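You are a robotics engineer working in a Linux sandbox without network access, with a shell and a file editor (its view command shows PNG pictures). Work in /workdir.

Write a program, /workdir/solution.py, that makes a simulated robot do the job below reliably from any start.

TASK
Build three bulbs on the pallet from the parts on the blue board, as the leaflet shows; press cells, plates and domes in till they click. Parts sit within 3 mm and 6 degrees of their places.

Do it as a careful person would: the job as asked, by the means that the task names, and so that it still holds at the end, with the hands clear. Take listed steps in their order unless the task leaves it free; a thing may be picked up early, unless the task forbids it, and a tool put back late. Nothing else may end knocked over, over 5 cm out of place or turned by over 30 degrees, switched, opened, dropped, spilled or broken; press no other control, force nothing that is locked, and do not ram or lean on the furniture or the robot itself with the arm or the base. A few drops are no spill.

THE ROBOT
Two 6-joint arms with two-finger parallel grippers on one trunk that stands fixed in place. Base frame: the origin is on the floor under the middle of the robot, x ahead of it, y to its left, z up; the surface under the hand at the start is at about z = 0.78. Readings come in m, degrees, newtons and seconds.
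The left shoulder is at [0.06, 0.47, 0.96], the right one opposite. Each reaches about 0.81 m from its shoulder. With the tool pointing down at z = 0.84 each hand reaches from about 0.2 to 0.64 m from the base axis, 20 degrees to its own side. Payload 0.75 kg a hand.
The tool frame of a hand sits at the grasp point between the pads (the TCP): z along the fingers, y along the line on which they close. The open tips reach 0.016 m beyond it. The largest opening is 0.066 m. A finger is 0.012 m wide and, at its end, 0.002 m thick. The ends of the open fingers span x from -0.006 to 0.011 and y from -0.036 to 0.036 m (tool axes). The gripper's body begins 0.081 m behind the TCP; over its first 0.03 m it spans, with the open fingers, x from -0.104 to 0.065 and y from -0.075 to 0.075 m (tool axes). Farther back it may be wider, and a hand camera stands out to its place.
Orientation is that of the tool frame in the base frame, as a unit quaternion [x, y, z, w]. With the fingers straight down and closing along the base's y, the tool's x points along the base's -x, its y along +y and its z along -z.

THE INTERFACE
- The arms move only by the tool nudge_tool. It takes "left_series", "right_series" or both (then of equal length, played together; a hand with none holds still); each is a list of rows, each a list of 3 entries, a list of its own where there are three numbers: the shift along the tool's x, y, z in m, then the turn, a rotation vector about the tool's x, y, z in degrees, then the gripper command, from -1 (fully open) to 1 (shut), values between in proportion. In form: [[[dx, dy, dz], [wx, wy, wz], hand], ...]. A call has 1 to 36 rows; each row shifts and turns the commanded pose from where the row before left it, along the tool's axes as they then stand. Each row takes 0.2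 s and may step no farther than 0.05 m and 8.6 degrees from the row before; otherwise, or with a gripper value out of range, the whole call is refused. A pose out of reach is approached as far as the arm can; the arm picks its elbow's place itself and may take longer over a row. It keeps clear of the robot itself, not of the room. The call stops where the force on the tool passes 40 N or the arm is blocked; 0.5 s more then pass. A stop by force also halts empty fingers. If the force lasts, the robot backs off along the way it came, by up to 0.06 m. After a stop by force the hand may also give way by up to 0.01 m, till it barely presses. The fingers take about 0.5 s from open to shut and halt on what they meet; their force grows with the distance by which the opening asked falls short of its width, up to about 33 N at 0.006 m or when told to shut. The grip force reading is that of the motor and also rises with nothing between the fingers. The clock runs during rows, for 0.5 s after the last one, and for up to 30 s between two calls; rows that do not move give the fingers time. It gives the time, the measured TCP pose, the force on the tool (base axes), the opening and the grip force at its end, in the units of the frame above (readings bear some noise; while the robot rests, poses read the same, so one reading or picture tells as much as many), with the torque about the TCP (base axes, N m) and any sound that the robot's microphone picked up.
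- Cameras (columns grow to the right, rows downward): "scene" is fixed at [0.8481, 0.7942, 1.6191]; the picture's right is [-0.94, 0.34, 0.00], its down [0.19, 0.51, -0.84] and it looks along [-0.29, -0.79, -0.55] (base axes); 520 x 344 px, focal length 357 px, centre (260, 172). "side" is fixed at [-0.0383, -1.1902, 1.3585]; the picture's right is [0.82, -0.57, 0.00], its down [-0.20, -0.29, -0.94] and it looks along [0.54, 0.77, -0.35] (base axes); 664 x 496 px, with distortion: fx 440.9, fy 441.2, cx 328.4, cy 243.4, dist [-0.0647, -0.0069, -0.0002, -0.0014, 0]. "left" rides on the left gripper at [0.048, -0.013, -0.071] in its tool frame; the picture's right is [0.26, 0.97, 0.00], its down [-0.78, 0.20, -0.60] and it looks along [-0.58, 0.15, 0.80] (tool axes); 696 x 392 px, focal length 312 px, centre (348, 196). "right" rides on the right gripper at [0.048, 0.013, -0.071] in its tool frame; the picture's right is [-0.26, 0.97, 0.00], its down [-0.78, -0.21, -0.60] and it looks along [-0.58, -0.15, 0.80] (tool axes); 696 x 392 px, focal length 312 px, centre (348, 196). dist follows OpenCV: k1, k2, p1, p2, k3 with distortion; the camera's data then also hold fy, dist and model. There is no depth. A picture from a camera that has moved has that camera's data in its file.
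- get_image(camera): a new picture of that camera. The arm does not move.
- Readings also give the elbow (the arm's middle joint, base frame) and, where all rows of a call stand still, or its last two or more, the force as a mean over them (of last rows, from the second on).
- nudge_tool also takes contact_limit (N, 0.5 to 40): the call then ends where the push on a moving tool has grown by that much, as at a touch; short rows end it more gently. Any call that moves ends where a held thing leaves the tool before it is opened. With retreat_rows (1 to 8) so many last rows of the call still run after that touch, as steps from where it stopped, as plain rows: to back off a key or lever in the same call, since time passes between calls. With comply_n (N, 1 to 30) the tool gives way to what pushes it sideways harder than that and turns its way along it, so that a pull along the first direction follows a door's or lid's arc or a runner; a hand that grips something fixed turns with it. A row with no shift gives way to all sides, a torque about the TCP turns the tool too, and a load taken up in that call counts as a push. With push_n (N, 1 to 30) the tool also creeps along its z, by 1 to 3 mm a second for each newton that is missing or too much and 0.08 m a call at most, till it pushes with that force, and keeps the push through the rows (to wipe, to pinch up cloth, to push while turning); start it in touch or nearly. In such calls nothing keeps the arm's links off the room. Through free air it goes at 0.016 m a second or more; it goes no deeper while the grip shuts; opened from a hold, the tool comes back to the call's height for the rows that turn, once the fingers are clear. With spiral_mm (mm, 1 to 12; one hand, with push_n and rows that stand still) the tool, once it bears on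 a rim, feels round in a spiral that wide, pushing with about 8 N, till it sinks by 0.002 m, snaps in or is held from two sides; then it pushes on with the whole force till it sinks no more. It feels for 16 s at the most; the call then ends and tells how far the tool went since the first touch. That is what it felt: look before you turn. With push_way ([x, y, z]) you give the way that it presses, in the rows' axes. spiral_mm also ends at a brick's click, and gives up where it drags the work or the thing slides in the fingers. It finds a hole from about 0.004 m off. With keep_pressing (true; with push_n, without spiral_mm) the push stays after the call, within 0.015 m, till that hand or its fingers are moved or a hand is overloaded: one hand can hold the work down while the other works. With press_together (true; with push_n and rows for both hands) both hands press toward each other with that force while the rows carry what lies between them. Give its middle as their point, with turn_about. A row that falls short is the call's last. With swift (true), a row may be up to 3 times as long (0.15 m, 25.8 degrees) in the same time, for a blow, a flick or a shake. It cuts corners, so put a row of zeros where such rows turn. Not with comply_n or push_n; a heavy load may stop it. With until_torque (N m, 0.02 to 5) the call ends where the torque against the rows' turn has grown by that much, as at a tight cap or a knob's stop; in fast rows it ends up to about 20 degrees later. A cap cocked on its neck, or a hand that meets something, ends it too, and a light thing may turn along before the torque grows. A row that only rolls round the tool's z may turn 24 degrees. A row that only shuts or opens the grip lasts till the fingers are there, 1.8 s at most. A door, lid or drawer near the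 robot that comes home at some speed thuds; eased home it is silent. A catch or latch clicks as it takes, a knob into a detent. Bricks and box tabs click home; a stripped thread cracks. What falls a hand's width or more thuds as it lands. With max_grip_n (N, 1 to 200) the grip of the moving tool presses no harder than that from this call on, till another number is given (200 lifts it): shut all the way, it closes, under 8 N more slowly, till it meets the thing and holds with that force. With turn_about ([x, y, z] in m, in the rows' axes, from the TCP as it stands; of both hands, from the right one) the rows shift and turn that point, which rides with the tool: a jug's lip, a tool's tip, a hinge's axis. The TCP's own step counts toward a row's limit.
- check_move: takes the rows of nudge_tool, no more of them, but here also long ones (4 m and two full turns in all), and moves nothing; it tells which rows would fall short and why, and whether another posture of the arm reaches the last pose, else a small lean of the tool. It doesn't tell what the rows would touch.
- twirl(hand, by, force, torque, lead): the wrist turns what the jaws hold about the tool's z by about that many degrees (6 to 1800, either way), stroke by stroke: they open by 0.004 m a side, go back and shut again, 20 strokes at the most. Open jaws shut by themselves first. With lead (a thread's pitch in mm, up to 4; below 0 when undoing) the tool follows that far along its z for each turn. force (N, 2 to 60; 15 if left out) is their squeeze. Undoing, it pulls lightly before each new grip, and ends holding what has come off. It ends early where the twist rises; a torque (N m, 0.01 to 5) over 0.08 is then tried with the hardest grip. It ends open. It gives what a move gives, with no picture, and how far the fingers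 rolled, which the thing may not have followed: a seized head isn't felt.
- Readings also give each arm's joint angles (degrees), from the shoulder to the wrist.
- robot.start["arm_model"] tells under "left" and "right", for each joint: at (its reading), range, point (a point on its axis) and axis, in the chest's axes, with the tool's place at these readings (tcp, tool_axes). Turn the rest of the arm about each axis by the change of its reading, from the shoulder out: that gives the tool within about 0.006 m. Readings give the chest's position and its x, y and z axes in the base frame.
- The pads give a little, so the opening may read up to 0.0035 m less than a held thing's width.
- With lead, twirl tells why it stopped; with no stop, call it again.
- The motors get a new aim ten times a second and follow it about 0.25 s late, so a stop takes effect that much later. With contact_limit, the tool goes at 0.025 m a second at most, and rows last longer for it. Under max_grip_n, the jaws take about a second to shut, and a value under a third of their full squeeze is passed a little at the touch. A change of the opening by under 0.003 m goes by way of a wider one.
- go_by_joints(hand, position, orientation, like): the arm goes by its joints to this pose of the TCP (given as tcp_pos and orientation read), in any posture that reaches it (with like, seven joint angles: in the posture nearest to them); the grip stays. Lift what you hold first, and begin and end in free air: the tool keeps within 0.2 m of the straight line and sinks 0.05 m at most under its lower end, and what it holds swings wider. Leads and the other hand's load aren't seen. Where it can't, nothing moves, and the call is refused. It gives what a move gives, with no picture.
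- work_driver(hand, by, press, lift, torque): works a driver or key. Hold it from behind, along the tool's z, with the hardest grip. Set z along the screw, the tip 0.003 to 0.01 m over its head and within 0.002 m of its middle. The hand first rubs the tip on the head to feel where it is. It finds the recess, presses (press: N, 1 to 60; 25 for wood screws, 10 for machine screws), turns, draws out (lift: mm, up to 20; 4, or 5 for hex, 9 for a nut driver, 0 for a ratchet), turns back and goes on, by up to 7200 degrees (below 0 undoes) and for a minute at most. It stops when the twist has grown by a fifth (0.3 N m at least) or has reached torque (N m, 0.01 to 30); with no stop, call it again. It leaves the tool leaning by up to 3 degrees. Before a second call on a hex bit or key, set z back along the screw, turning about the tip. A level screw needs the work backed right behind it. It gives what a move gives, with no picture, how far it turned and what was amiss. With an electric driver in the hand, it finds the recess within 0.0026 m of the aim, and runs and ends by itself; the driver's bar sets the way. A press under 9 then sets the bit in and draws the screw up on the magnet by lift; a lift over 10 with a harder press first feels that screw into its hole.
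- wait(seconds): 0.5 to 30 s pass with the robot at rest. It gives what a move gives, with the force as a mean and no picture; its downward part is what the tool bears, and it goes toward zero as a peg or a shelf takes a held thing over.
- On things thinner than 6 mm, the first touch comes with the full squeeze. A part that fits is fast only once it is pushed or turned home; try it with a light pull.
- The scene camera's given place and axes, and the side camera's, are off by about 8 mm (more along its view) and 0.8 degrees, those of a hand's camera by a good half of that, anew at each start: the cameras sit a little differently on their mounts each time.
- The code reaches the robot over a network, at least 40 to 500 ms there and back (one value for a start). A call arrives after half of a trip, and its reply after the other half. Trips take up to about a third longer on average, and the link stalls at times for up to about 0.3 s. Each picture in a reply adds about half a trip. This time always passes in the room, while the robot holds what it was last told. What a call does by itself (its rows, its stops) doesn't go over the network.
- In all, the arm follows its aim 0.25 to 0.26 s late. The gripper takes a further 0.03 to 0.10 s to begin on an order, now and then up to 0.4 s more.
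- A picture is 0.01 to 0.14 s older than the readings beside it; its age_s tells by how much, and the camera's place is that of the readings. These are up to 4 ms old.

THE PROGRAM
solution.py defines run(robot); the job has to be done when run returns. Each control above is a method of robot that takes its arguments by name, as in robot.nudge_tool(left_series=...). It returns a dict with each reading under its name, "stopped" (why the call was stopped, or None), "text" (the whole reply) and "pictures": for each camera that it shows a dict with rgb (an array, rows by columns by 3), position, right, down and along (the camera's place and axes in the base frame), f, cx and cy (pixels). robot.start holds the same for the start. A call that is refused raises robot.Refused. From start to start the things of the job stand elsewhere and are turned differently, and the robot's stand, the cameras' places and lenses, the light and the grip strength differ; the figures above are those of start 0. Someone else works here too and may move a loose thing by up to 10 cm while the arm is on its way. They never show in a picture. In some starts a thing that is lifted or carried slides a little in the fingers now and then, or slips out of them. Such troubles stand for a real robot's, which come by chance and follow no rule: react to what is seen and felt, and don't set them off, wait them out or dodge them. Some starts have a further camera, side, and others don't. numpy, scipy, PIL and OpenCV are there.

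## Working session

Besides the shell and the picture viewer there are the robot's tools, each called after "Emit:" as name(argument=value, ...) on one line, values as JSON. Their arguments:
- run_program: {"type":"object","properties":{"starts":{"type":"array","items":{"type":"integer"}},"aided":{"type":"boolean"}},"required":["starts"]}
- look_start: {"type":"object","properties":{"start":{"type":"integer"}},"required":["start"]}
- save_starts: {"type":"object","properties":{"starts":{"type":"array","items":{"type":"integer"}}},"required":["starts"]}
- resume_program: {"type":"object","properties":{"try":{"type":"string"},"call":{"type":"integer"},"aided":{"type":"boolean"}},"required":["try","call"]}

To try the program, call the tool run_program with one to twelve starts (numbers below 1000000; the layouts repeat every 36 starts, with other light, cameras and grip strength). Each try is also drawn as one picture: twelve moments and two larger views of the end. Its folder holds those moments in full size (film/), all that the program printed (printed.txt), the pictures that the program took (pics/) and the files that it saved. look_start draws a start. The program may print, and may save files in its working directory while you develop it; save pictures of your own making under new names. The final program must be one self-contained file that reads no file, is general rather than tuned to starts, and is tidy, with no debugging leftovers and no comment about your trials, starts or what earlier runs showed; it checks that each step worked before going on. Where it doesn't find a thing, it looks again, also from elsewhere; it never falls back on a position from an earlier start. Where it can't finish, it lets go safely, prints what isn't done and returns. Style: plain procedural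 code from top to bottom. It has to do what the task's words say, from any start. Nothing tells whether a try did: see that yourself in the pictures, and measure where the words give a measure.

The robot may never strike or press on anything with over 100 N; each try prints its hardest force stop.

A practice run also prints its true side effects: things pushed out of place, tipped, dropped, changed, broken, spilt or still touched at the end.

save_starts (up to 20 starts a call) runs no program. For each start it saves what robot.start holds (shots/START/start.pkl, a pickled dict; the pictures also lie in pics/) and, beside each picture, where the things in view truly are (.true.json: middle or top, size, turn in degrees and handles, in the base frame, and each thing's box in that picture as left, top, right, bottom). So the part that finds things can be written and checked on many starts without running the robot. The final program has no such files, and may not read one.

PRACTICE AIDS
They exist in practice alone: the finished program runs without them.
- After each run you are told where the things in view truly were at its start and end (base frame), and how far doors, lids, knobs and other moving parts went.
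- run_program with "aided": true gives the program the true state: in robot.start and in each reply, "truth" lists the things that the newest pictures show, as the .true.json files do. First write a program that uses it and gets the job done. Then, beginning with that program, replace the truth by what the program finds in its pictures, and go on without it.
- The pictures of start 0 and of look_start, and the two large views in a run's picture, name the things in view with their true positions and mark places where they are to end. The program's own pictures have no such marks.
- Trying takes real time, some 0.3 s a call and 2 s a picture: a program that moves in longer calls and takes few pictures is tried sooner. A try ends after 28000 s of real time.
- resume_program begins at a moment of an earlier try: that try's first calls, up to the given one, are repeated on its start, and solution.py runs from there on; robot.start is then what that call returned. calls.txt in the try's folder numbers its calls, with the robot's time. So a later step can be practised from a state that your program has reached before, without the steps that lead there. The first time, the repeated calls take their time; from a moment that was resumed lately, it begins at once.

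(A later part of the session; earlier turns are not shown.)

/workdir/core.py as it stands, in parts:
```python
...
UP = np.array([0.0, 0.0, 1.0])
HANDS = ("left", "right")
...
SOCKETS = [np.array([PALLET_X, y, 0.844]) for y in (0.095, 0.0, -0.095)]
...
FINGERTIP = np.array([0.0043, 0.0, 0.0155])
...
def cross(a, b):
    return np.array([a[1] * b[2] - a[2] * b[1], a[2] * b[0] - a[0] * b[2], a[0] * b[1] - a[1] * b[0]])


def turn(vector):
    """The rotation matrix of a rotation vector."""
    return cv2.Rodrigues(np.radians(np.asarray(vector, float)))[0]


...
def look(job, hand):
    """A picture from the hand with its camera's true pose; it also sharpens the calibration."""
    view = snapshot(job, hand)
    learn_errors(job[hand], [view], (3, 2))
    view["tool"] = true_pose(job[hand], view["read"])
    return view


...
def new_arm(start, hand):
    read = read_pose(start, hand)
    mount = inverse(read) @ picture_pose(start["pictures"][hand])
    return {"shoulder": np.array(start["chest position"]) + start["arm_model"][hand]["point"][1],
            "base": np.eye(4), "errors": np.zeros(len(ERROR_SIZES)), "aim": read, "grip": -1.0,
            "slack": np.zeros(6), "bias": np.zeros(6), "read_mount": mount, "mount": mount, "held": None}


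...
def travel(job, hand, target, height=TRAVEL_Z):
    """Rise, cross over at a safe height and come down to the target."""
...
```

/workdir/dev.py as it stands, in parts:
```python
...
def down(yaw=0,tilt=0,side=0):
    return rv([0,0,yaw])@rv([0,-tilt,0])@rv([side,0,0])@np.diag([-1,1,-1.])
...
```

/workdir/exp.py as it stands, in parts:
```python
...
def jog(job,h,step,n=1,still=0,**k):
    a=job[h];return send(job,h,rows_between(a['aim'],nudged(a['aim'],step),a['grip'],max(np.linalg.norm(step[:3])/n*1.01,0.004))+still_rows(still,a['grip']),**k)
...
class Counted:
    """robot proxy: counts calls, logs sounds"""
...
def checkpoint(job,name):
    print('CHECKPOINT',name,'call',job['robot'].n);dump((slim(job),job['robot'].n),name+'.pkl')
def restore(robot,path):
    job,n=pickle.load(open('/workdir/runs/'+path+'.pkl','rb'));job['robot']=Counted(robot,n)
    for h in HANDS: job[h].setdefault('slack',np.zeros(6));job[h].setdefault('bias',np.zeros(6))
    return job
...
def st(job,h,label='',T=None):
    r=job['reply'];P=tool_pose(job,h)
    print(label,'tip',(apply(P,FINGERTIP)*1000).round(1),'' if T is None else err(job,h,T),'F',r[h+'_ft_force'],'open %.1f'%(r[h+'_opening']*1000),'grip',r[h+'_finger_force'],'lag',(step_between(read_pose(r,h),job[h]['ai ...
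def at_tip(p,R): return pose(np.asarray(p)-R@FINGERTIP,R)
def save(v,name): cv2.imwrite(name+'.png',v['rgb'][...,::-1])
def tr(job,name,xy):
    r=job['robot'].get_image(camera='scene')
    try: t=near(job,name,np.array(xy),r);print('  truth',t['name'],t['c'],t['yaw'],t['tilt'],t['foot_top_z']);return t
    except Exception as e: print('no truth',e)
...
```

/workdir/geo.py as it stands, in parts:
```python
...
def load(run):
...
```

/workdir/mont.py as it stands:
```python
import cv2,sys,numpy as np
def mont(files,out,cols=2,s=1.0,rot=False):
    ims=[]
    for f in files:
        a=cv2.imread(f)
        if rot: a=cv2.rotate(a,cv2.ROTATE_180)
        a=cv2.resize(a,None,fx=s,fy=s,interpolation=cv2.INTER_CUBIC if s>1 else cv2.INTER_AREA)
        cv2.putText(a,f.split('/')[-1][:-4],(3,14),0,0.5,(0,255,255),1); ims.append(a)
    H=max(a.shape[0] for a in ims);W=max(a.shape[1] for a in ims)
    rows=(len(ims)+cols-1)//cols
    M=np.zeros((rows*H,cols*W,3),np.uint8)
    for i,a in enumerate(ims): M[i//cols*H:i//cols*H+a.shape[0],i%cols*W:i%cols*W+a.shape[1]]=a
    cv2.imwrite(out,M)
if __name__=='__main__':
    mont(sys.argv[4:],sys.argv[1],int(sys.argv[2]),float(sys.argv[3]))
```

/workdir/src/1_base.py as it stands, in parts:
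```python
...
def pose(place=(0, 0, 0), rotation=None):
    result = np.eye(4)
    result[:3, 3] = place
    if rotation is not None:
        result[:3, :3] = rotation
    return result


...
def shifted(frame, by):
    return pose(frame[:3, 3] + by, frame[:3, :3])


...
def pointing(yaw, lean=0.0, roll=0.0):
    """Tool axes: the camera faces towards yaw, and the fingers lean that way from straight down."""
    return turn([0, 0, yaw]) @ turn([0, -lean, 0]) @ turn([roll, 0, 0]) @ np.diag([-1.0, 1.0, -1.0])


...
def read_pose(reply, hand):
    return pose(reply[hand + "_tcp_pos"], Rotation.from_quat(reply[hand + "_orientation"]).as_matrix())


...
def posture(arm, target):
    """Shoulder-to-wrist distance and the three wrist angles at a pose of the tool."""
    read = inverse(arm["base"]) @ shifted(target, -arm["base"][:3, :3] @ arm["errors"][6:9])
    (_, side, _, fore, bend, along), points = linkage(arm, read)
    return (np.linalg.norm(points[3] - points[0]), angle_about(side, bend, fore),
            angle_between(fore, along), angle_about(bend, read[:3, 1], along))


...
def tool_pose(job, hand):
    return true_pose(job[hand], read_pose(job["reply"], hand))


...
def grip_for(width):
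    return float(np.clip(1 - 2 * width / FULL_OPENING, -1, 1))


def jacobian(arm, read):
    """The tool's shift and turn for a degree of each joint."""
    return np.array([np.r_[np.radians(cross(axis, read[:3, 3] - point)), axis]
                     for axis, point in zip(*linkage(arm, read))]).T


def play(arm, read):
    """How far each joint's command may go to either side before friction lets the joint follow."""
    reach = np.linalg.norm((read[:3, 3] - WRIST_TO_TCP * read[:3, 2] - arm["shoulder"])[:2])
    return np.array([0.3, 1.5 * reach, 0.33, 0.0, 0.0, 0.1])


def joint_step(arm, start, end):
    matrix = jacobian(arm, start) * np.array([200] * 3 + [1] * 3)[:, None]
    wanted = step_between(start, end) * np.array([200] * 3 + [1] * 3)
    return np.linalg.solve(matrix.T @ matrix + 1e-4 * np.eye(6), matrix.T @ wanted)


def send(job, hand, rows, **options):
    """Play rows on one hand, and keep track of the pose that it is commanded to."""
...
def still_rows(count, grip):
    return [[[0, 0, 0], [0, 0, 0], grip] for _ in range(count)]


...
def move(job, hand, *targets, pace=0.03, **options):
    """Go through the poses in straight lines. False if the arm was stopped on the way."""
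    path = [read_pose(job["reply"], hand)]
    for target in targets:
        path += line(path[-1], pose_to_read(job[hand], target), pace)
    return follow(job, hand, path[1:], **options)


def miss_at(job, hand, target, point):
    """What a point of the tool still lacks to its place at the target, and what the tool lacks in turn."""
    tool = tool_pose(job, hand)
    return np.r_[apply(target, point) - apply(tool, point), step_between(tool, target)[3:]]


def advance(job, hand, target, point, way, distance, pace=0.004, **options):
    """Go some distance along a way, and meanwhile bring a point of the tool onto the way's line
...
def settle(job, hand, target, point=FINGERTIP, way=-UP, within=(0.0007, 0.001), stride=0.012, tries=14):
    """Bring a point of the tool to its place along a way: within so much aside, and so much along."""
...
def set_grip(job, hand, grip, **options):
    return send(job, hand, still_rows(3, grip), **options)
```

Emit:
resume_program(try="017_start0", call=109, aided=true)

```text
start 0: the program ran to its end; ended at 190 s after 70 calls; force stops 0; side effects: bk pack3 is still touched; bk housing1 is still touched; picture: runs/018_start0/film.png
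truly, at the start (base frame, m): white housing middle [0.437, 0.06, 0.824], turned -90.0 degrees; white housing middle [0.55, 0.288, 0.816], turned -24.0 degrees; white housing middle [0.281, 0.158, 0.824], turned -33.0 degrees; wired cell middle [0.337, 0.035, 0.825], turned -16.0 degrees; light plate middle [0.273, -0.126, 0.795], turned 72.0 degrees; opal dome middle [0.437, -0.36, 0.815], turned -90.0 degrees; wired cell middle [0.285, 0.066, 0.825], turned -5.0 degrees; light plate middle [0.296, -0.277, 0.804], turned 16.0 degrees; opal dome middle [0.457, -0.531, 0.809], turned -35.0 degrees; wired cell middle [0.347, -0.08, 0.825], turned 59.0 degrees; light plate middle [0.305, -0.375, 0.804], turned 50.0 degrees; opal dome middle [0.293, -0.568, 0.8], turned 93.0 degrees; bulb pallet middle [0.433, -0.15, 0.816], turned -90.0 degrees; blue kit board middle [0.375, -0.15, 0.796], turned -90.0 degrees; bulb leaflet middle [0.612, -0.159, 0.913], turned -91.0 degrees
truly, at the end (base frame, m): white housing middle [0.434, -0.054, 0.85], turned -84.0 degrees; white housing middle [0.55, 0.288, 0.816], turned -24.0 degrees; white housing middle [0.281, 0.158, 0.824], turned -33.0 degrees; wired cell middle [0.337, 0.035, 0.825], turned -16.0 degrees; light plate middle [0.273, -0.126, 0.795], turned 72.0 degrees; opal dome middle [0.437, -0.36, 0.815], turned -90.0 degrees; wired cell middle [0.285, 0.066, 0.825], turned -5.0 degrees; light plate middle [0.296, -0.277, 0.804], turned 16.0 degrees; opal dome middle [0.457, -0.531, 0.809], turned -35.0 degrees; wired cell middle [0.435, -0.052, 0.84], turned 59.0 degrees; light plate middle [0.305, -0.375, 0.804], turned 50.0 degrees; opal dome middle [0.293, -0.568, 0.8], turned 93.0 degrees; bulb pallet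 middle [0.433, -0.15, 0.816], turned -90.0 degrees; blue kit board middle [0.375, -0.15, 0.796], turned -90.0 degrees; bulb leaflet middle [0.612, -0.159, 0.913], turned -91.0 degrees; battery middle [0.799, -0.069, 0.789], turned 85.0 degrees
truly, parts that move: driver board turns from 0 (shut) to 170 (open) degrees: -0 at the start, -0 to -0 on the way, -0 at the end; green press button slides from 0 (shut) to 5 (open) mm: -0 at the start, -0 to -0 on the way, -0 at the end; driver board turns from 0 (shut) to 170 (open) degrees: -0 at the start, -0 to -0 on the way, -0 at the end
5 0.854] 59.0 1 [0.817, 0.891]
down tip [ 58.7  95.4 860.3] [  0.8   0.4 -12.7  -0.2   0.2  -0.1] F [-2.3, -1.8, 1.2] open 17.1 grip 32.9 lag [1.8 0.6 0. ]
  truth wired cell [0.06  0.097 0.85 ] 59.0 0 [0.813, 0.887]
down tip [ 58.9  95.7 855.9] [  1.    0.8 -17.2  -0.4   0.3  -0.1] F [-5.5, -7.6, -0.3] open 17.1 grip 32.7 lag [2.8 0.7 0.2]
  truth wired cell [0.06  0.097 0.845] 59.0 0 [0.808, 0.882]
down tip [ 58.9  95.9 853.3] [  1.    1.  -19.8  -0.5   0.4   0. ] F [-4.0, -5.6, 0.0] open 17.1 grip 32.6 lag [ 3.6  0.2 -1.8]
  truth wired cell [0.06  0.097 0.843] 59.0 0 [0.806, 0.88]
down tip [ 58.9  95.9 851.9] [  1.    1.1 -21.2  -0.6   0.5   0.2] F [-8.0, -9.3, 3.2] open 16.8 grip 33.0 lag [ 4.8 -0.7 -3. ]
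  truth wired cell [0.06  0.097 0.841] 60.0 1 [0.804, 0.878]
down tip [ 59.   96.  851.9] [  1.1   1.2 -21.2  -0.6   0.6   0.2] F [-7.9, -9.0, 4.4] open 16.8 grip 33.1 lag [ 5.9 -1.8 -4.4]
  truth wired cell [0.06  0.097 0.841] 60.0 1 [0.804, 0.878]
down tip [ 59.   96.1 851.9] [  1.2   1.3 -21.2  -0.6   0.6   0. ] F [-7.5, -9.9, 4.4] open 16.8 grip 32.6 lag [ 6.  -1.9 -4.4]
  truth wired cell [0.06  0.097 0.841] 60.0 1 [0.804, 0.878]
down tip [ 59.2  96.1 851.9] [  1.3   1.3 -21.2  -0.6   0.6   0. ] F [-3.8, -4.0, 5.7] open 16.8 grip 32.7 lag [ 6.  -1.9 -4.4]
  truth wired cell [0.06  0.097 0.841] 60.0 1 [0.804, 0.878]
down tip [ 59.4  96.4 851.8] [  1.5   1.6 -21.3  -0.6   0.6   0.2] F [-0.9, -0.4, 7.1] open 16.8 grip 33.6 lag [ 5.8 -2.2 -4.3]
  truth wired cell [0.06  0.097 0.841] 60.0 1 [0.804, 0.878]
down tip [ 59.4  96.3 851.8] [  1.5   1.5 -21.3  -0.5   0.5   0.2] F [-1.1, -0.6, 7.7] open 16.8 grip 33.0 lag [ 5.9 -2.  -4.4]
  truth wired cell [0.06  0.098 0.841] 59.0 1 [0.804, 0.878]
  truth white housing [0.059 0.096 0.85 ] -84.0 1 [0.813, 0.886]
CHECKPOINT down call 176
   call 177 nudge_tool {'push_n': 20} stopped: None {'heard': 'snap'}
pushed tip [ 59.8  96.5 850.8] [  1.8   1.6 -22.2  -0.1   0.1   0.1] F [-8.2, -7.0, 21.9] open 16.8 grip 32.8 lag [0. 0. 0.]
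: [-6.19, -5.68, 18.49]
right_torque: [-0.29, 0.37, 0.0]
right_opening: 0.0168
right_finger_force: 32.8
right_joint angles: [49.5, 50.3, 0.0, 47.8, -3.7, 82.0, -11.8]
right_elbow: [0.2341, -0.2661, 1.106]
right joints allow a turn about the tool's z of: [180.0, -160.0]
chest position: [-0.0003, -0.0001, 0.96]
chest axes: [[1.0, 0.0, 0.0006], [0.0, 1.0, 0.0002], [-0.0006, -0.0002, 1.0]]
heard: snap
  truth wired cell [0.06  0.098 0.84 ] 59.0 2 [0.803, 0.877]
CHECKPOINT pushed call 178
```

```bash
cd /workdir/runs/018_start0 && head -22 printed.txt; python ../../mont.py ../../v/a.png 3 1 a?.png
```

```text
at 13 tip [-29.   68.2 835.1] [-0.1 -0.4 -1.  -0.5  0.4 -0.1] F [-0.6, 0.6, -1.1] open 36.0 grip 0.0 lag [ 5.7 -0.9  4.2]
shut tip [-28.4  68.5 835.1] [ 0.4 -0.1 -0.9 -0.3  0.3 -0.2] F [1.3, 2.0, -0.1] open 17.1 grip 33.0 lag [ 5.2 -1.2  4.1]
  truth wired cell [-0.028  0.07   0.825] 59.0 1 [0.788, 0.862]
  truth wired cell [-0.026  0.072  0.945] 60.0 1 [0.908, 0.982]
(np.float64(0.5776542325499976), -5.344074627581531e-16, 85.18080517304925, -10.571882982549976)
  truth wired cell [0.059 0.097 0.933] 59.0 1 [0.896, 0.97]
over 14 tip [ 59.4  97.2 876.3] [ 1.4  2.1  3.4  0.5 -0.1 -0.2] F [6.7, 7.1, 0.0] open 17.1 grip 32.9 lag [ 1.6  1.8 12.5]
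  truth wired cell [0.06  0.099 0.866] 59.0 1 [0.829, 0.903]
CHECKPOINT over call 150
down tip [ 57.   93.7 867.8] [-0.9 -1.3 -5.2 -0.3  0.4 -0.2] F [6.0, 5.9, -0.4] open 17.1 grip 33.1 lag [1.1 1.3 7.2]
  truth wired cell [0.058 0.095 0.857] 59.0 1 [0.82, 0.894]
down tip [ 56.9  94.  865.2] [-1.1 -1.  -7.8 -0.1  0.2 -0.2] F [2.5, 2.0, -0.5] open 17.1 grip 33.0 lag [1.8 1.4 3.1]
  truth wired cell [0.058 0.095 0.855] 59.0 1 [0.818, 0.892]
down tip [ 57.   93.9 864.6] [-0.9 -1.1 -8.4 -0.1  0.2 -0.2] F [-3.7, -5.1, -1.0] open 17.1 grip 33.4 lag [ 2.7  1.7 -0.3]
  truth wired cell [0.058 0.095 0.854] 59.0 1 [0.817, 0.891]
down tip [ 58.7  95.4 860.3] [  0.8   0.4 -12.7  -0.2   0.2  -0.1] F [-2.3, -1.8, 1.2] open 17.1 grip 32.9 lag [1.8 0.6 0. ]
  truth wired cell [0.06  0.097 0.85 ] 59.0 0 [0.813, 0.887]
down tip [ 58.9  95.7 855.9] [  1.    0.8 -17.2  -0.4   0.3  -0.1] F [-5.5, -7.6, -0.3] open 17.1 grip 32.7 lag [2.8 0.7 0.2]
  truth wired cell [0.06  0.097 0.845] 59.0 0 [0.808, 0.882]
down tip [ 58.9  95.9 853.3] [  1.    1.  -19.8  -0.5   0.4   0. ] F [-4.0, -5.6, 0.0] open 17.1 grip 32.6 lag [ 3.6  0.2 -1.8]
  truth wired cell [0.06  0.097 0.843] 59.0 0 [0.806, 0.88]
down tip [ 58.9  95.9 851.9] [  1.    1.1 -21.2  -0.6   0.5   0.2] F [-8.0, -9.3, 3.2] open 16.8 grip 33.0 lag [ 4.8 -0.7 -3. ]
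```

View /workdir/v/a.png

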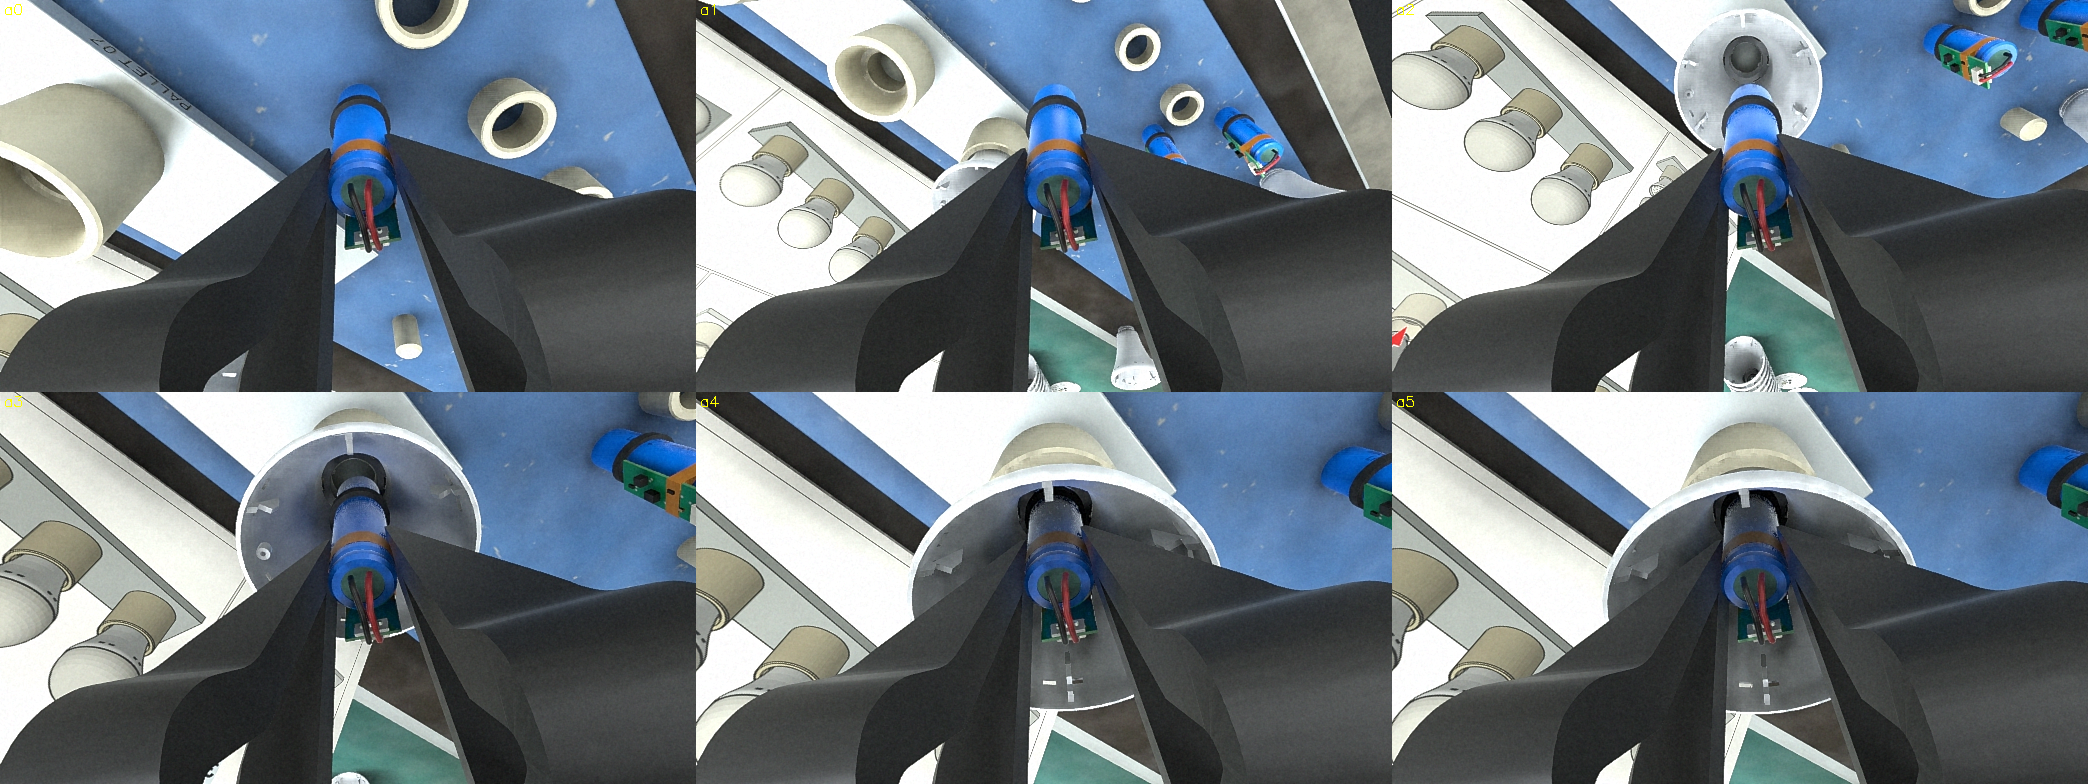

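```bash
cd /workdir
cat >> exp.py <<'E'
def trace(job,h,T,point=FINGERTIP,**k):
    import core
    old=core.advance;o=[]
    def adv(*a,**kk):
        r=old(*a,**kk);o.append((miss_at(job,h,T,point)[:3]*1000).round(1).tolist());return r
    core.advance=adv;ok=settle(job,h,T,point,**k);core.advance=old;print('   settle',ok,*o)
E
cat > solution.py <<'E'
import sys; sys.path.insert(0,'/workdir')
from exp import *
def run(robot):
    job=restore(robot,'018_start0/pushed');robot=job['robot']
    h='right';arm=job[h]
    T=tool_pose(job,h)
    move(job,h,T);set_grip(job,h,grip_for(.026));move(job,h,shifted(T,UP*.07),pace=.01);tr(job,'cell',SOCKETS[0]);tr(job,'housing',SOCKETS[0])
    R=pointing(45,0);c=np.array([-.07,-.225,.797])
    G=at_tip(c+UP*.005,R)
    travel(job,h,shifted(G,UP*.03),.95);trace(job,h,G,within=(.001,.001));st(job,h,'at',G)
    set_grip(job,h,1.0,max_grip_n=200);st(job,h,'shut',G);save(look(job,h),'a0');tr(job,'plate',c)
    move(job,h,shifted(G,UP*.05),pace=.02);t=tr(job,'plate',c);save(look(job,h),'a1')
    foot=np.array([FINGERTIP[0],0,FINGERTIP[2]+.005])
    R=pointing(48,0)
    P=pose(np.array([.0585,.095,.888])-R@foot,R);print(posture(arm,P))
    travel(job,h,shifted(P,UP*.03),.93);save(look(job,h),'a2');t=tr(job,'plate',SOCKETS[0])
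    trace(job,h,P,foot);st(job,h,'over',P);save(look(job,h),'a3');t=tr(job,'plate',SOCKETS[0])
    checkpoint(job,'over')
    for k in range(6):
        advance(job,h,P,foot,-UP,.004,free=k<1);st(job,h,'down',P);t=tr(job,'plate',SOCKETS[0])
    tr(job,'housing',SOCKETS[0]);save(look(job,h),'a4')
    checkpoint(job,'down')
    for f in(8,12,16,20,25):
        r=send(job,h,still_rows(8,1.0),push_n=f);st(job,h,'pushed %d'%f,P);t=tr(job,'plate',SOCKETS[0])
        if 'heard' in r: break
    checkpoint(job,'pushed');save(look(job,h),'a5')
E
```

```text
(no output)
```

Emit:
resume_program(try="018_start0", call=178, aided=true)

```text
start 0: the program ran to its end; ended at 236 s after 49 calls; force stops 1, the hardest at 40 N; side effects: bk pack3 is still touched; bk pallet is still touched; picture: runs/019_start0/film.png
truly, at the start (base frame, m): white housing middle [0.437, 0.06, 0.824], turned -90.0 degrees; white housing middle [0.55, 0.288, 0.816], turned -24.0 degrees; white housing middle [0.281, 0.158, 0.824], turned -33.0 degrees; wired cell middle [0.337, 0.035, 0.825], turned -16.0 degrees; light plate middle [0.273, -0.126, 0.795], turned 72.0 degrees; opal dome middle [0.437, -0.36, 0.815], turned -90.0 degrees; wired cell middle [0.285, 0.066, 0.825], turned -5.0 degrees; light plate middle [0.296, -0.277, 0.804], turned 16.0 degrees; opal dome middle [0.457, -0.531, 0.809], turned -35.0 degrees; wired cell middle [0.347, -0.08, 0.825], turned 59.0 degrees; light plate middle [0.305, -0.375, 0.804], turned 50.0 degrees; opal dome middle [0.293, -0.568, 0.8], turned 93.0 degrees; bulb pallet middle [0.433, -0.15, 0.816], turned -90.0 degrees; blue kit board middle [0.375, -0.15, 0.796], turned -90.0 degrees; bulb leaflet middle [0.612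, -0.159, 0.913], turned -91.0 degrees
truly, at the end (base frame, m): white housing middle [0.306, -0.377, 0.835], turned -102.0 degrees; white housing middle [0.55, 0.288, 0.816], turned -24.0 degrees; white housing middle [0.281, 0.158, 0.824], turned -33.0 degrees; wired cell middle [0.338, 0.035, 0.825], turned -16.0 degrees; light plate middle [0.273, -0.126, 0.795], turned 72.0 degrees; opal dome middle [0.437, -0.36, 0.815], turned -90.0 degrees; wired cell middle [0.286, 0.066, 0.825], turned -5.0 degrees; light plate middle [0.296, -0.277, 0.804], turned 16.0 degrees; opal dome middle [0.458, -0.531, 0.809], turned -35.0 degrees; wired cell middle [0.44, -0.049, 0.837], turned 46.0 degrees; light plate middle [0.305, -0.375, 0.804], turned 50.0 degrees; opal dome middle [0.293, -0.568, 0.8], turned 93.0 degrees; bulb pallet middle [0.435, -0.149, 0.816], turned -91.0 degrees; blue kit board middle [0.375, -0.15, 0.796], turned -90.0 degrees; bulb leaflet middle [0.612, -0.159, 0.913], turned -91.0 degrees; battery middle [0.799, -0.069, 0.789], turned 85.0 degrees
truly, parts that move: green press button slides from 0 (shut) to 5 (open) mm: -0 at the start, -0 to -0 on the way, -0 at the end
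8] [-0.9, 1.9, -0.5] [0.5, 2.2, -0.9] [-1.1, 0.6, -1.2] [-0.5, -0.6, -0.1] [0.1, 0.2, 0.8]
over tip [ 58.4  94.8 892.2] [ 0.2 -0.1 -0.8 -0.4  0.8 -0.3] F [6.0, 7.9, -0.3] open 17.1 grip 32.6 lag [-1.7  3.6 18.2]
  truth light plate [-0.102  0.024  0.795] 72.0 0 [0.788, 0.803]
CHECKPOINT over call 202
down tip [ 58.1  94.6 887.2] [-0.2 -0.4 -5.8 -0.2  0.6 -0.1] F [8.0, 7.9, 0.8] open 17.1 grip 33.0 lag [-1.1  4.  18.3]
  truth light plate [-0.102  0.024  0.795] 72.0 0 [0.788, 0.803]
down tip [ 59.2  95.1 886.7] [ 0.8  0.2 -6.3 -0.2  0.3 -0.1] F [3.2, 3.6, -0.8] open 17.1 grip 33.0 lag [-1.8  3.3 11.4]
  truth light plate [-0.102  0.024  0.795] 72.0 0 [0.788, 0.803]
down tip [ 60.5  95.  886.9] [ 2.   0.1 -6.1 -0.3 -0.1  0. ] F [1.2, 1.7, 0.6] open 17.1 grip 32.5 lag [-2.9  3.4  7.5]
  truth light plate [-0.102  0.024  0.795] 72.0 0 [0.788, 0.803]
down tip [ 59.7  93.6 886.6] [ 1.3 -1.2 -6.4 -0.5  0.2 -0.1] F [-2.0, -3.5, -0.5] open 17.1 grip 33.6 lag [-2.   4.4  4.8]
  truth light plate [-0.102  0.024  0.795] 72.0 0 [0.788, 0.803]
down tip [ 59.9  93.9 886.4] [ 1.5 -0.9 -6.7 -0.6  0.1  0. ] F [0.3, -0.5, 0.6] open 17.1 grip 33.2 lag [-2.7  3.3  1.4]
  truth light plate [-0.102  0.024  0.795] 72.0 0 [0.788, 0.803]
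down tip [ 59.4  94.5 883.1] [  0.9  -0.3 -10.   -0.4   0.    0.1] F [1.4, 1.1, 1.0] open 17.1 grip 33.0 lag [-2.1  2.5  1.8]
  truth light plate [-0.102  0.024  0.795] 72.0 0 [0.788, 0.803]
  truth white housing [-0.094  0.308  0.824] -33.0 0 [0.788, 0.86]
CHECKPOINT down call 216
pushed 8 tip [ 59.5  94.6 857.2] [  1.   -0.3 -35.8  -0.3  -0.1   0.1] F [0.3, 1.3, 1.2] open 17.1 grip 33.3 lag [0. 0. 0.]
  truth light plate [-0.102  0.024  0.795] 72.0 0 [0.788, 0.803]
pushed 12 tip [ 60.5  96.5 829.1] [  2.    1.6 -63.9  -0.2  -0.2   0.1] F [0.5, 0.1, 4.8] open 17.1 grip 33.5 lag [0. 0. 0.]
  truth light plate [-0.102  0.024  0.795] 72.0 0 [0.788, 0.803]
pushed 16 tip [ 60.8  96.3 828.3] [  2.2   1.3 -64.7   0.1  -0.4   0.1] F [-2.8, -2.0, 16.5] open 16.8 grip 33.5 lag [0. 0. 0.]
  truth light plate [-0.102  0.024  0.795] 72.0 0 [0.788, 0.803]
pushed 20 tip [ 61.1  96.6 828.2] [  2.5   1.5 -64.8   0.2  -0.5   0.1] F [-4.0, -3.9, 19.7] open 16.8 grip 33.0 lag [0. 0. 0.]
  truth light plate [-0.102  0.024  0.795] 72.0 0 [0.788, 0.803]
pushed 25 tip [ 61.8  97.5 826.7] [  3.    2.4 -66.2   0.5  -0.8   0.2] F [-6.1, -4.2, 26.5] open 16.8 grip 33.5 lag [0. 0. 0.]
  truth light plate [-0.102  0.024  0.795] 72.0 0 [0.788, 0.803]
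CHECKPOINT pushed call 226
```

```bash
cd /workdir/runs/019_start0 && head -12 printed.txt; python ../../mont.py ../../v/a.png 3 1 a?.png
```

```text
  truth wired cell [0.066 0.096 0.892] 55.0 5 [0.854, 0.93]
  truth white housing [0.066 0.096 0.901] -88.0 5 [0.862, 0.941]
   call 184 nudge_tool {} stopped: None {'heard': 'pop'}
   call 185 nudge_tool {} stopped: stopped in row 3 (right hand): the force on the tool passed its limit at 40 N (the readings are from after the stop); the commanded pose is now the measured one {}
   settle False [-12.0, -4.1, -36.0]
at tip [ -58.  -220.9  838. ] [11.4  3.8 36.2  1.2 -2.2 -0.4] F [0.3, -0.2, 0.5] open 20.4 grip 0.1 lag [0. 0. 0.]
shut tip [ -58.2 -221.   838. ] [11.3  3.7 36.2  1.1 -2.1 -0.4] F [0.0, 0.5, -0.6] open 17.1 grip 33.0 lag [0.1 0.1 0. ]
  truth light plate [-0.07  -0.225  0.804] 50.0 0 [0.797, 0.812]
  truth light plate [-0.07  -0.225  0.804] 50.0 0 [0.797, 0.812]
(np.float64(0.582729508086003), -1.3745341602999157e-16, 88.76183332605392, 0.30798682161917457)
  truth light plate [-0.102  0.024  0.795] 72.0 0 [0.788, 0.803]
   settle True [-1.8, 1.0, -10.8] [-0.9, 1.9, -0.5] [0.5, 2.2, -0.9] [-1.1, 0.6, -1.2] [-0.5, -0.6, -0.1] [0.1, 0.2, 0.8]
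```

View /workdir/v/a.png

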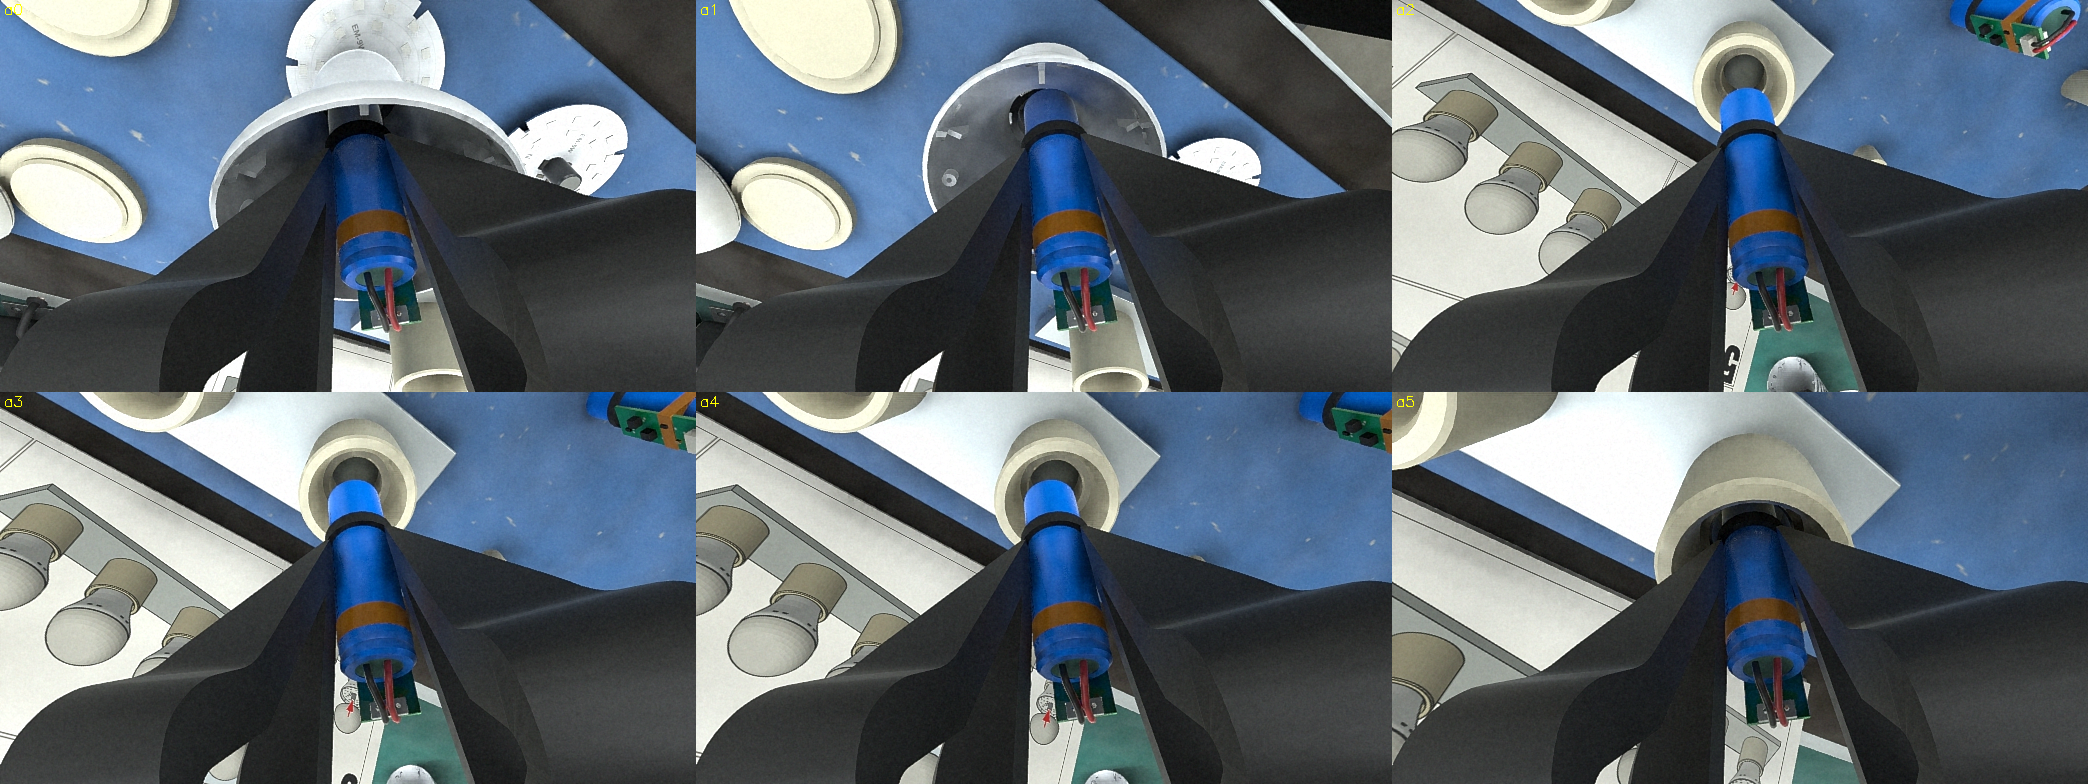

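```bash
cd /workdir
cat > t.py <<'E'
from exp import *
job,n=pickle.load(open('runs/019_start0/over.pkl','rb'));arm=job['right'];r=read_pose(job['reply'],'right')
print(arm['slack'],arm['bias'],job['reply']['right_joint angles'],play(arm,r))
print(jacobian(arm,r)*np.array([1000]*3+[1]*3)[:,None])
print(joint_step(arm,r,shifted(r,-.004*UP)))
job,n=pickle.load(open('runs/019_start0/down.pkl','rb'));arm=job['right'];r=read_pose(job['reply'],'right')
print(arm['slack'],arm['bias'],job['reply']['right_joint angles'],play(arm,r))
E
python t.py
```

```text
[ 0.3    -0.8496  0.33    0.      0.     -0.1   ] [-0.0613 -1.2977  0.2071  0.3738 -0.4245 -0.1707] [49.3, 49.4, 0.0, 41.4, -3.5, 89.9, -0.7] [0.3    0.8495 0.33   0.     0.     0.1   ]
[[-7.3269 -0.614  -2.3201 -2.6442 -2.2726 -0.    ]
 [ 6.5659 -0.715  -2.7017  2.2666 -2.6468  0.    ]
 [ 0.     -9.8362 -5.1856 -0.2078  0.0481 -0.    ]
 [ 0.     -0.7587 -0.7587  0.6514 -0.7579  0.0362]
 [ 0.      0.6515  0.6515  0.7586  0.6497 -0.0492]
 [ 1.      0.      0.     -0.0151 -0.0596 -0.9981]]
[-0.      0.0235  0.7197 -0.0001 -0.7416  0.0443]
[0.2799 0.848  0.33   0.     0.     0.0873] [-0.0359 -0.8237 -0.8757  0.23    0.3947 -0.0868] [49.4, 49.1, 0.0, 43.8, -4.0, 87.5, -0.9] [0.3    0.8473 0.33   0.     0.     0.1   ]
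```

```bash
cd /workdir && cat > solution.py <<'E'
import sys; sys.path.insert(0,'/workdir')
from exp import *
import core
def cart(job,h,T,mode):
    arm=job[h];tr=[];sz=0
    for i in range(14):
        m=miss_at(job,h,T,FINGERTIP);tr.append(m[:3]*1000)
        if abs(m[2])<.001 and np.linalg.norm(m[:2])<.0007: break
        dz=0 if abs(m[2])<.001 else np.clip(.7*m[2],-.008,.008)
        if dz and i and abs(tr[-1][2]-tr[-2][2])<.4: dz+=np.sign(dz)*.002
        lat=np.r_[m[:2],0]*.65;read=read_pose(job['reply'],h)
        if mode=='B': step=np.r_[lat+[0,0,dz],.3*m[3:]]
        else:
            z=read[:3,2];rot=np.degrees(cross(z,lat)/.215)*.7
            if np.linalg.norm(m[3:]-rot)>1: rot=rot*0
            step=np.r_[lat+[0,0,dz],rot+.2*m[3:]]
        jog(job,h,step,n=int(abs(dz)/.004)+1,still=1)
    return np.array(tr)
def joint(job,h,T):
    tr=[];old=core.advance
    def adv(*a,**k):
        r=old(*a,**k);tr.append(miss_at(job,h,T,FINGERTIP)[:3]*1000);return r
    tr.append(miss_at(job,h,T,FINGERTIP)[:3]*1000)
    core.advance=adv;settle(job,h,T,stride=.008,tries=13);core.advance=old;return np.array(tr)
def run(robot):
    robot=Counted(robot)
    job={'robot':robot,'reply':robot.start}
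    for h in HANDS: job[h]=new_arm(robot.start,h)
    h='right';arm=job[h];L=[]
    for rad,lean in((.33,0),(.45,0),(.52,0),(.57,0),(.6,20),(.66,33),(.66,45)):
      for mode in 'ABC':
        yaw=45;p=arm['shoulder']+turn([0,0,yaw])@[rad,0,-.06];T=pose(p,pointing(yaw,lean))
        move(job,h,shifted(T,np.array([-.05,-.04,.08])));move(job,h,shifted(T,.06*UP),shifted(T,.025*UP))
        t=joint(job,h,T) if mode=='A' else cart(job,h,T,mode)
        low=t[t[:,2]>-9];L.append((rad,lean,mode,t))
        print(rad,lean,'%.3f'%posture(arm,T)[0],mode,'n',len(t)-1,'lat',np.linalg.norm(low[:,:2],axis=1).round(1),'z',low[:,2].round(1))
E
```

```text
(no output)
```

Emit:
run_program(starts=[17], aided=true)

```text
start 17: the program ran to its end; ended at 344 s after 241 calls; force stops 0; side effects: none; picture: runs/020_start17/film.png
truly, at the start (base frame, m): white housing middle [0.516, 0.185, 0.824], turned -141.0 degrees; white housing middle [0.528, 0.325, 0.816], turned -79.0 degrees; white housing middle [0.39, 0.217, 0.824], turned -102.0 degrees; wired cell middle [0.411, 0.295, 0.817], turned -122.0 degrees; light plate middle [0.355, -0.135, 0.804], turned -90.0 degrees; opal dome middle [0.539, -0.381, 0.808], turned 18.0 degrees; wired cell middle [0.295, 0.047, 0.817], turned 98.0 degrees; light plate middle [0.355, -0.23, 0.804], turned -20.0 degrees; opal dome middle [0.503, -0.512, 0.804], turned -112.0 degrees; wired cell middle [0.473, -0.27, 0.825], turned -100.0 degrees; light plate middle [0.318, -0.342, 0.8], turned 94.0 degrees; opal dome middle [0.328, -0.472, 0.808], turned -120.0 degrees; blue kit board middle [0.425, -0.1, 0.796], turned -90.0 degrees; bulb pallet middle [0.483, -0.1, 0.816], turned -90.0 degrees; bulb leaflet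 middle [0.675, -0.1, 0.913], turned -90.0 degrees
truly, at the end (base frame, m): white housing middle [0.516, 0.185, 0.824], turned -141.0 degrees; white housing middle [0.528, 0.325, 0.816], turned -79.0 degrees; white housing middle [0.39, 0.217, 0.824], turned -102.0 degrees; wired cell middle [0.411, 0.295, 0.817], turned -122.0 degrees; light plate middle [0.355, -0.135, 0.804], turned -90.0 degrees; opal dome middle [0.539, -0.381, 0.808], turned 18.0 degrees; wired cell middle [0.295, 0.047, 0.817], turned 98.0 degrees; light plate middle [0.355, -0.23, 0.804], turned -20.0 degrees; opal dome middle [0.503, -0.512, 0.804], turned -112.0 degrees; wired cell middle [0.473, -0.27, 0.825], turned -100.0 degrees; light plate middle [0.318, -0.342, 0.8], turned 94.0 degrees; opal dome middle [0.328, -0.472, 0.808], turned -120.0 degrees; bulb pallet middle [0.483, -0.1, 0.816], turned -90.0 degrees; bulb leaflet middle [0.675, -0.1, 0.913], turned -90.0 degrees; blue kit board middle [0.425, -0.1, 0.796], turned -90.0 degrees; battery middle [0.826, 0.11, 0.798], turned 155.0 degrees
0.33 0 0.358 A n 6 lat [0.4 1.  0.6 0.4] z [-1.5  0.   2.5 -0.4]
0.33 0 0.358 B n 4 lat [0.7 0.6] z [-4.  -0.4]
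0.33 0 0.358 C n 4 lat [0.6 0.4] z [-2.8  0.3]
0.45 0 0.471 A n 13 lat [0.6 1.1 1.2 0.8 1.7 1.5 0.9 0.8 2.2 1.5 0.6] z [-2.4  0.7  1.   1.2  1.1  0.5 -1.3  1.2  0.4 -0.5 -0.6]
0.45 0 0.471 B n 9 lat [1.3 1.9 0.6 1.6 2.  2.2 1.7 0.6] z [-8.7 -1.9  1.3  2.2  2.   1.9  0.1  0.1]
0.45 0 0.471 C n 4 lat [0.6 0.5 0.5] z [-8.1 -2.2  0.1]
0.52 0 0.538 A n 5 lat [1.1 2.1 0.5] z [-1.1  2.9 -0.7]
0.52 0 0.538 B n 13 lat [0.2 1.  1.  1.4 1.  1.3 3.1 0.8 0.8 1.  1.  1.4] z [-6.4 -1.4 -1.2  0.   0.9  3.9  3.1 -0.3 -0.2 -0.2 -0.1 -0. ]
0.52 0 0.538 C n 4 lat [0.6 0.2 0.4] z [-8.  -2.  -0.5]
0.57 0 0.587 A n 4 lat [1.3 0.6] z [-2.4 -0.8]
0.57 0 0.587 B n 13 lat [0.8 0.9 0.8 0.7 2.5 1.2 2.7 1.1 1.  2.1 3.2] z [ 0.1 -0.1 -0.4 -5.3 -3.6  6.   4.8 -3.3 -3.6 -3.5 -1.4]
0.57 0 0.587 C n 13 lat [0.8 0.7 2.5 0.9 2.1 0.5 0.9 2.1 1.5 1.2 0.8] z [-5.4 -5.4 -5.2  4.1  4.  -4.7 -4.4 -0.9 -0.6  1.1  1.1]
0.6 20 0.547 A n 3 lat [0.7] z [-0.9]
0.6 20 0.547 B n 13 lat [1.4 1.6 1.1 1.1 1.2 1.3 1.9 1.8 0.9 0.7 2.2 2.1] z [-6.9 -2.3 -1.3  0.9  1.6  1.9  2.4  1.3 -2.1 -1.5 -1.9  0.2]
0.6 20 0.547 C n 13 lat [0.8 0.9 1.1 1.4 1.2 1.3 0.9 0.  0.3 2.3 1.9 0.6] z [-9.  -0.1  1.   1.2  1.1  1.   0.8 -1.4 -1.6 -2.2 -0.   2.4]
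0.66 33 0.562 A n 4 lat [0.5 0.2 0.2] z [-7.8 -2.5 -0.3]
0.66 33 0.562 B n 13 lat [0.7 0.8 1.1 1.7 1.2 2.7 2.2 2.6 3.  1.2 0.5 1.5] z [-6.3  1.   1.4  0.6  0.5 -0.1  4.5  5.5  4.   1.3 -1.1 -2.2]
0.66 33 0.562 C n 13 lat [1.  0.8 1.5 2.3 1.3 0.8 1.8 1.  0.8 1.1 2.7 2. ] z [-6.7 -2.   1.1  1.   1.6  0.1 -0.7 -0.5  2.   2.1  3.6  2.5]
0.66 45 0.525 A n 13 lat [1.8 0.8 0.9 1.5 0.4 1.2 1.7 0.6 0.6 0.5 0.2 0.7] z [-8.6 -0.7 -0.3  3.   1.4 -4.3 -4.5  2.   1.9  1.6 -1.1 -1.6]
0.66 45 0.525 B n 13 lat [3.5 2.4 2.6 0.8 2.3 3.2 3.6 3.8 1.4 1.2 1.5] z [-2.5  1.3  2.4  3.4  4.5  4.6 -1.3 -2.2 -2.7 -0.9  2.2]
0.66 45 0.525 C n 13 lat [1.3 2.  1.8 2.2 0.9 1.5 2.5 0.9 1.1 1.2 1.2] z [-4.4 -3.  -0.9 -0.   2.4  3.1  3.4 -0.  -1.  -0.8 -0.8]
```

```bash
cd /workdir && head -8 runs/020_start17/printed.txt
```

```text
0.33 0 0.358 A n 6 lat [0.4 1.  0.6 0.4] z [-1.5  0.   2.5 -0.4]
0.33 0 0.358 B n 4 lat [0.7 0.6] z [-4.  -0.4]
0.33 0 0.358 C n 4 lat [0.6 0.4] z [-2.8  0.3]
0.45 0 0.471 A n 13 lat [0.6 1.1 1.2 0.8 1.7 1.5 0.9 0.8 2.2 1.5 0.6] z [-2.4  0.7  1.   1.2  1.1  0.5 -1.3  1.2  0.4 -0.5 -0.6]
0.45 0 0.471 B n 9 lat [1.3 1.9 0.6 1.6 2.  2.2 1.7 0.6] z [-8.7 -1.9  1.3  2.2  2.   1.9  0.1  0.1]
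0.45 0 0.471 C n 4 lat [0.6 0.5 0.5] z [-8.1 -2.2  0.1]
0.52 0 0.538 A n 5 lat [1.1 2.1 0.5] z [-1.1  2.9 -0.7]
0.52 0 0.538 B n 13 lat [0.2 1.  1.  1.4 1.  1.3 3.1 0.8 0.8 1.  1.  1.4] z [-6.4 -1.4 -1.2  0.   0.9  3.9  3.1 -0.3 -0.2 -0.2 -0.1 -0. ]
```

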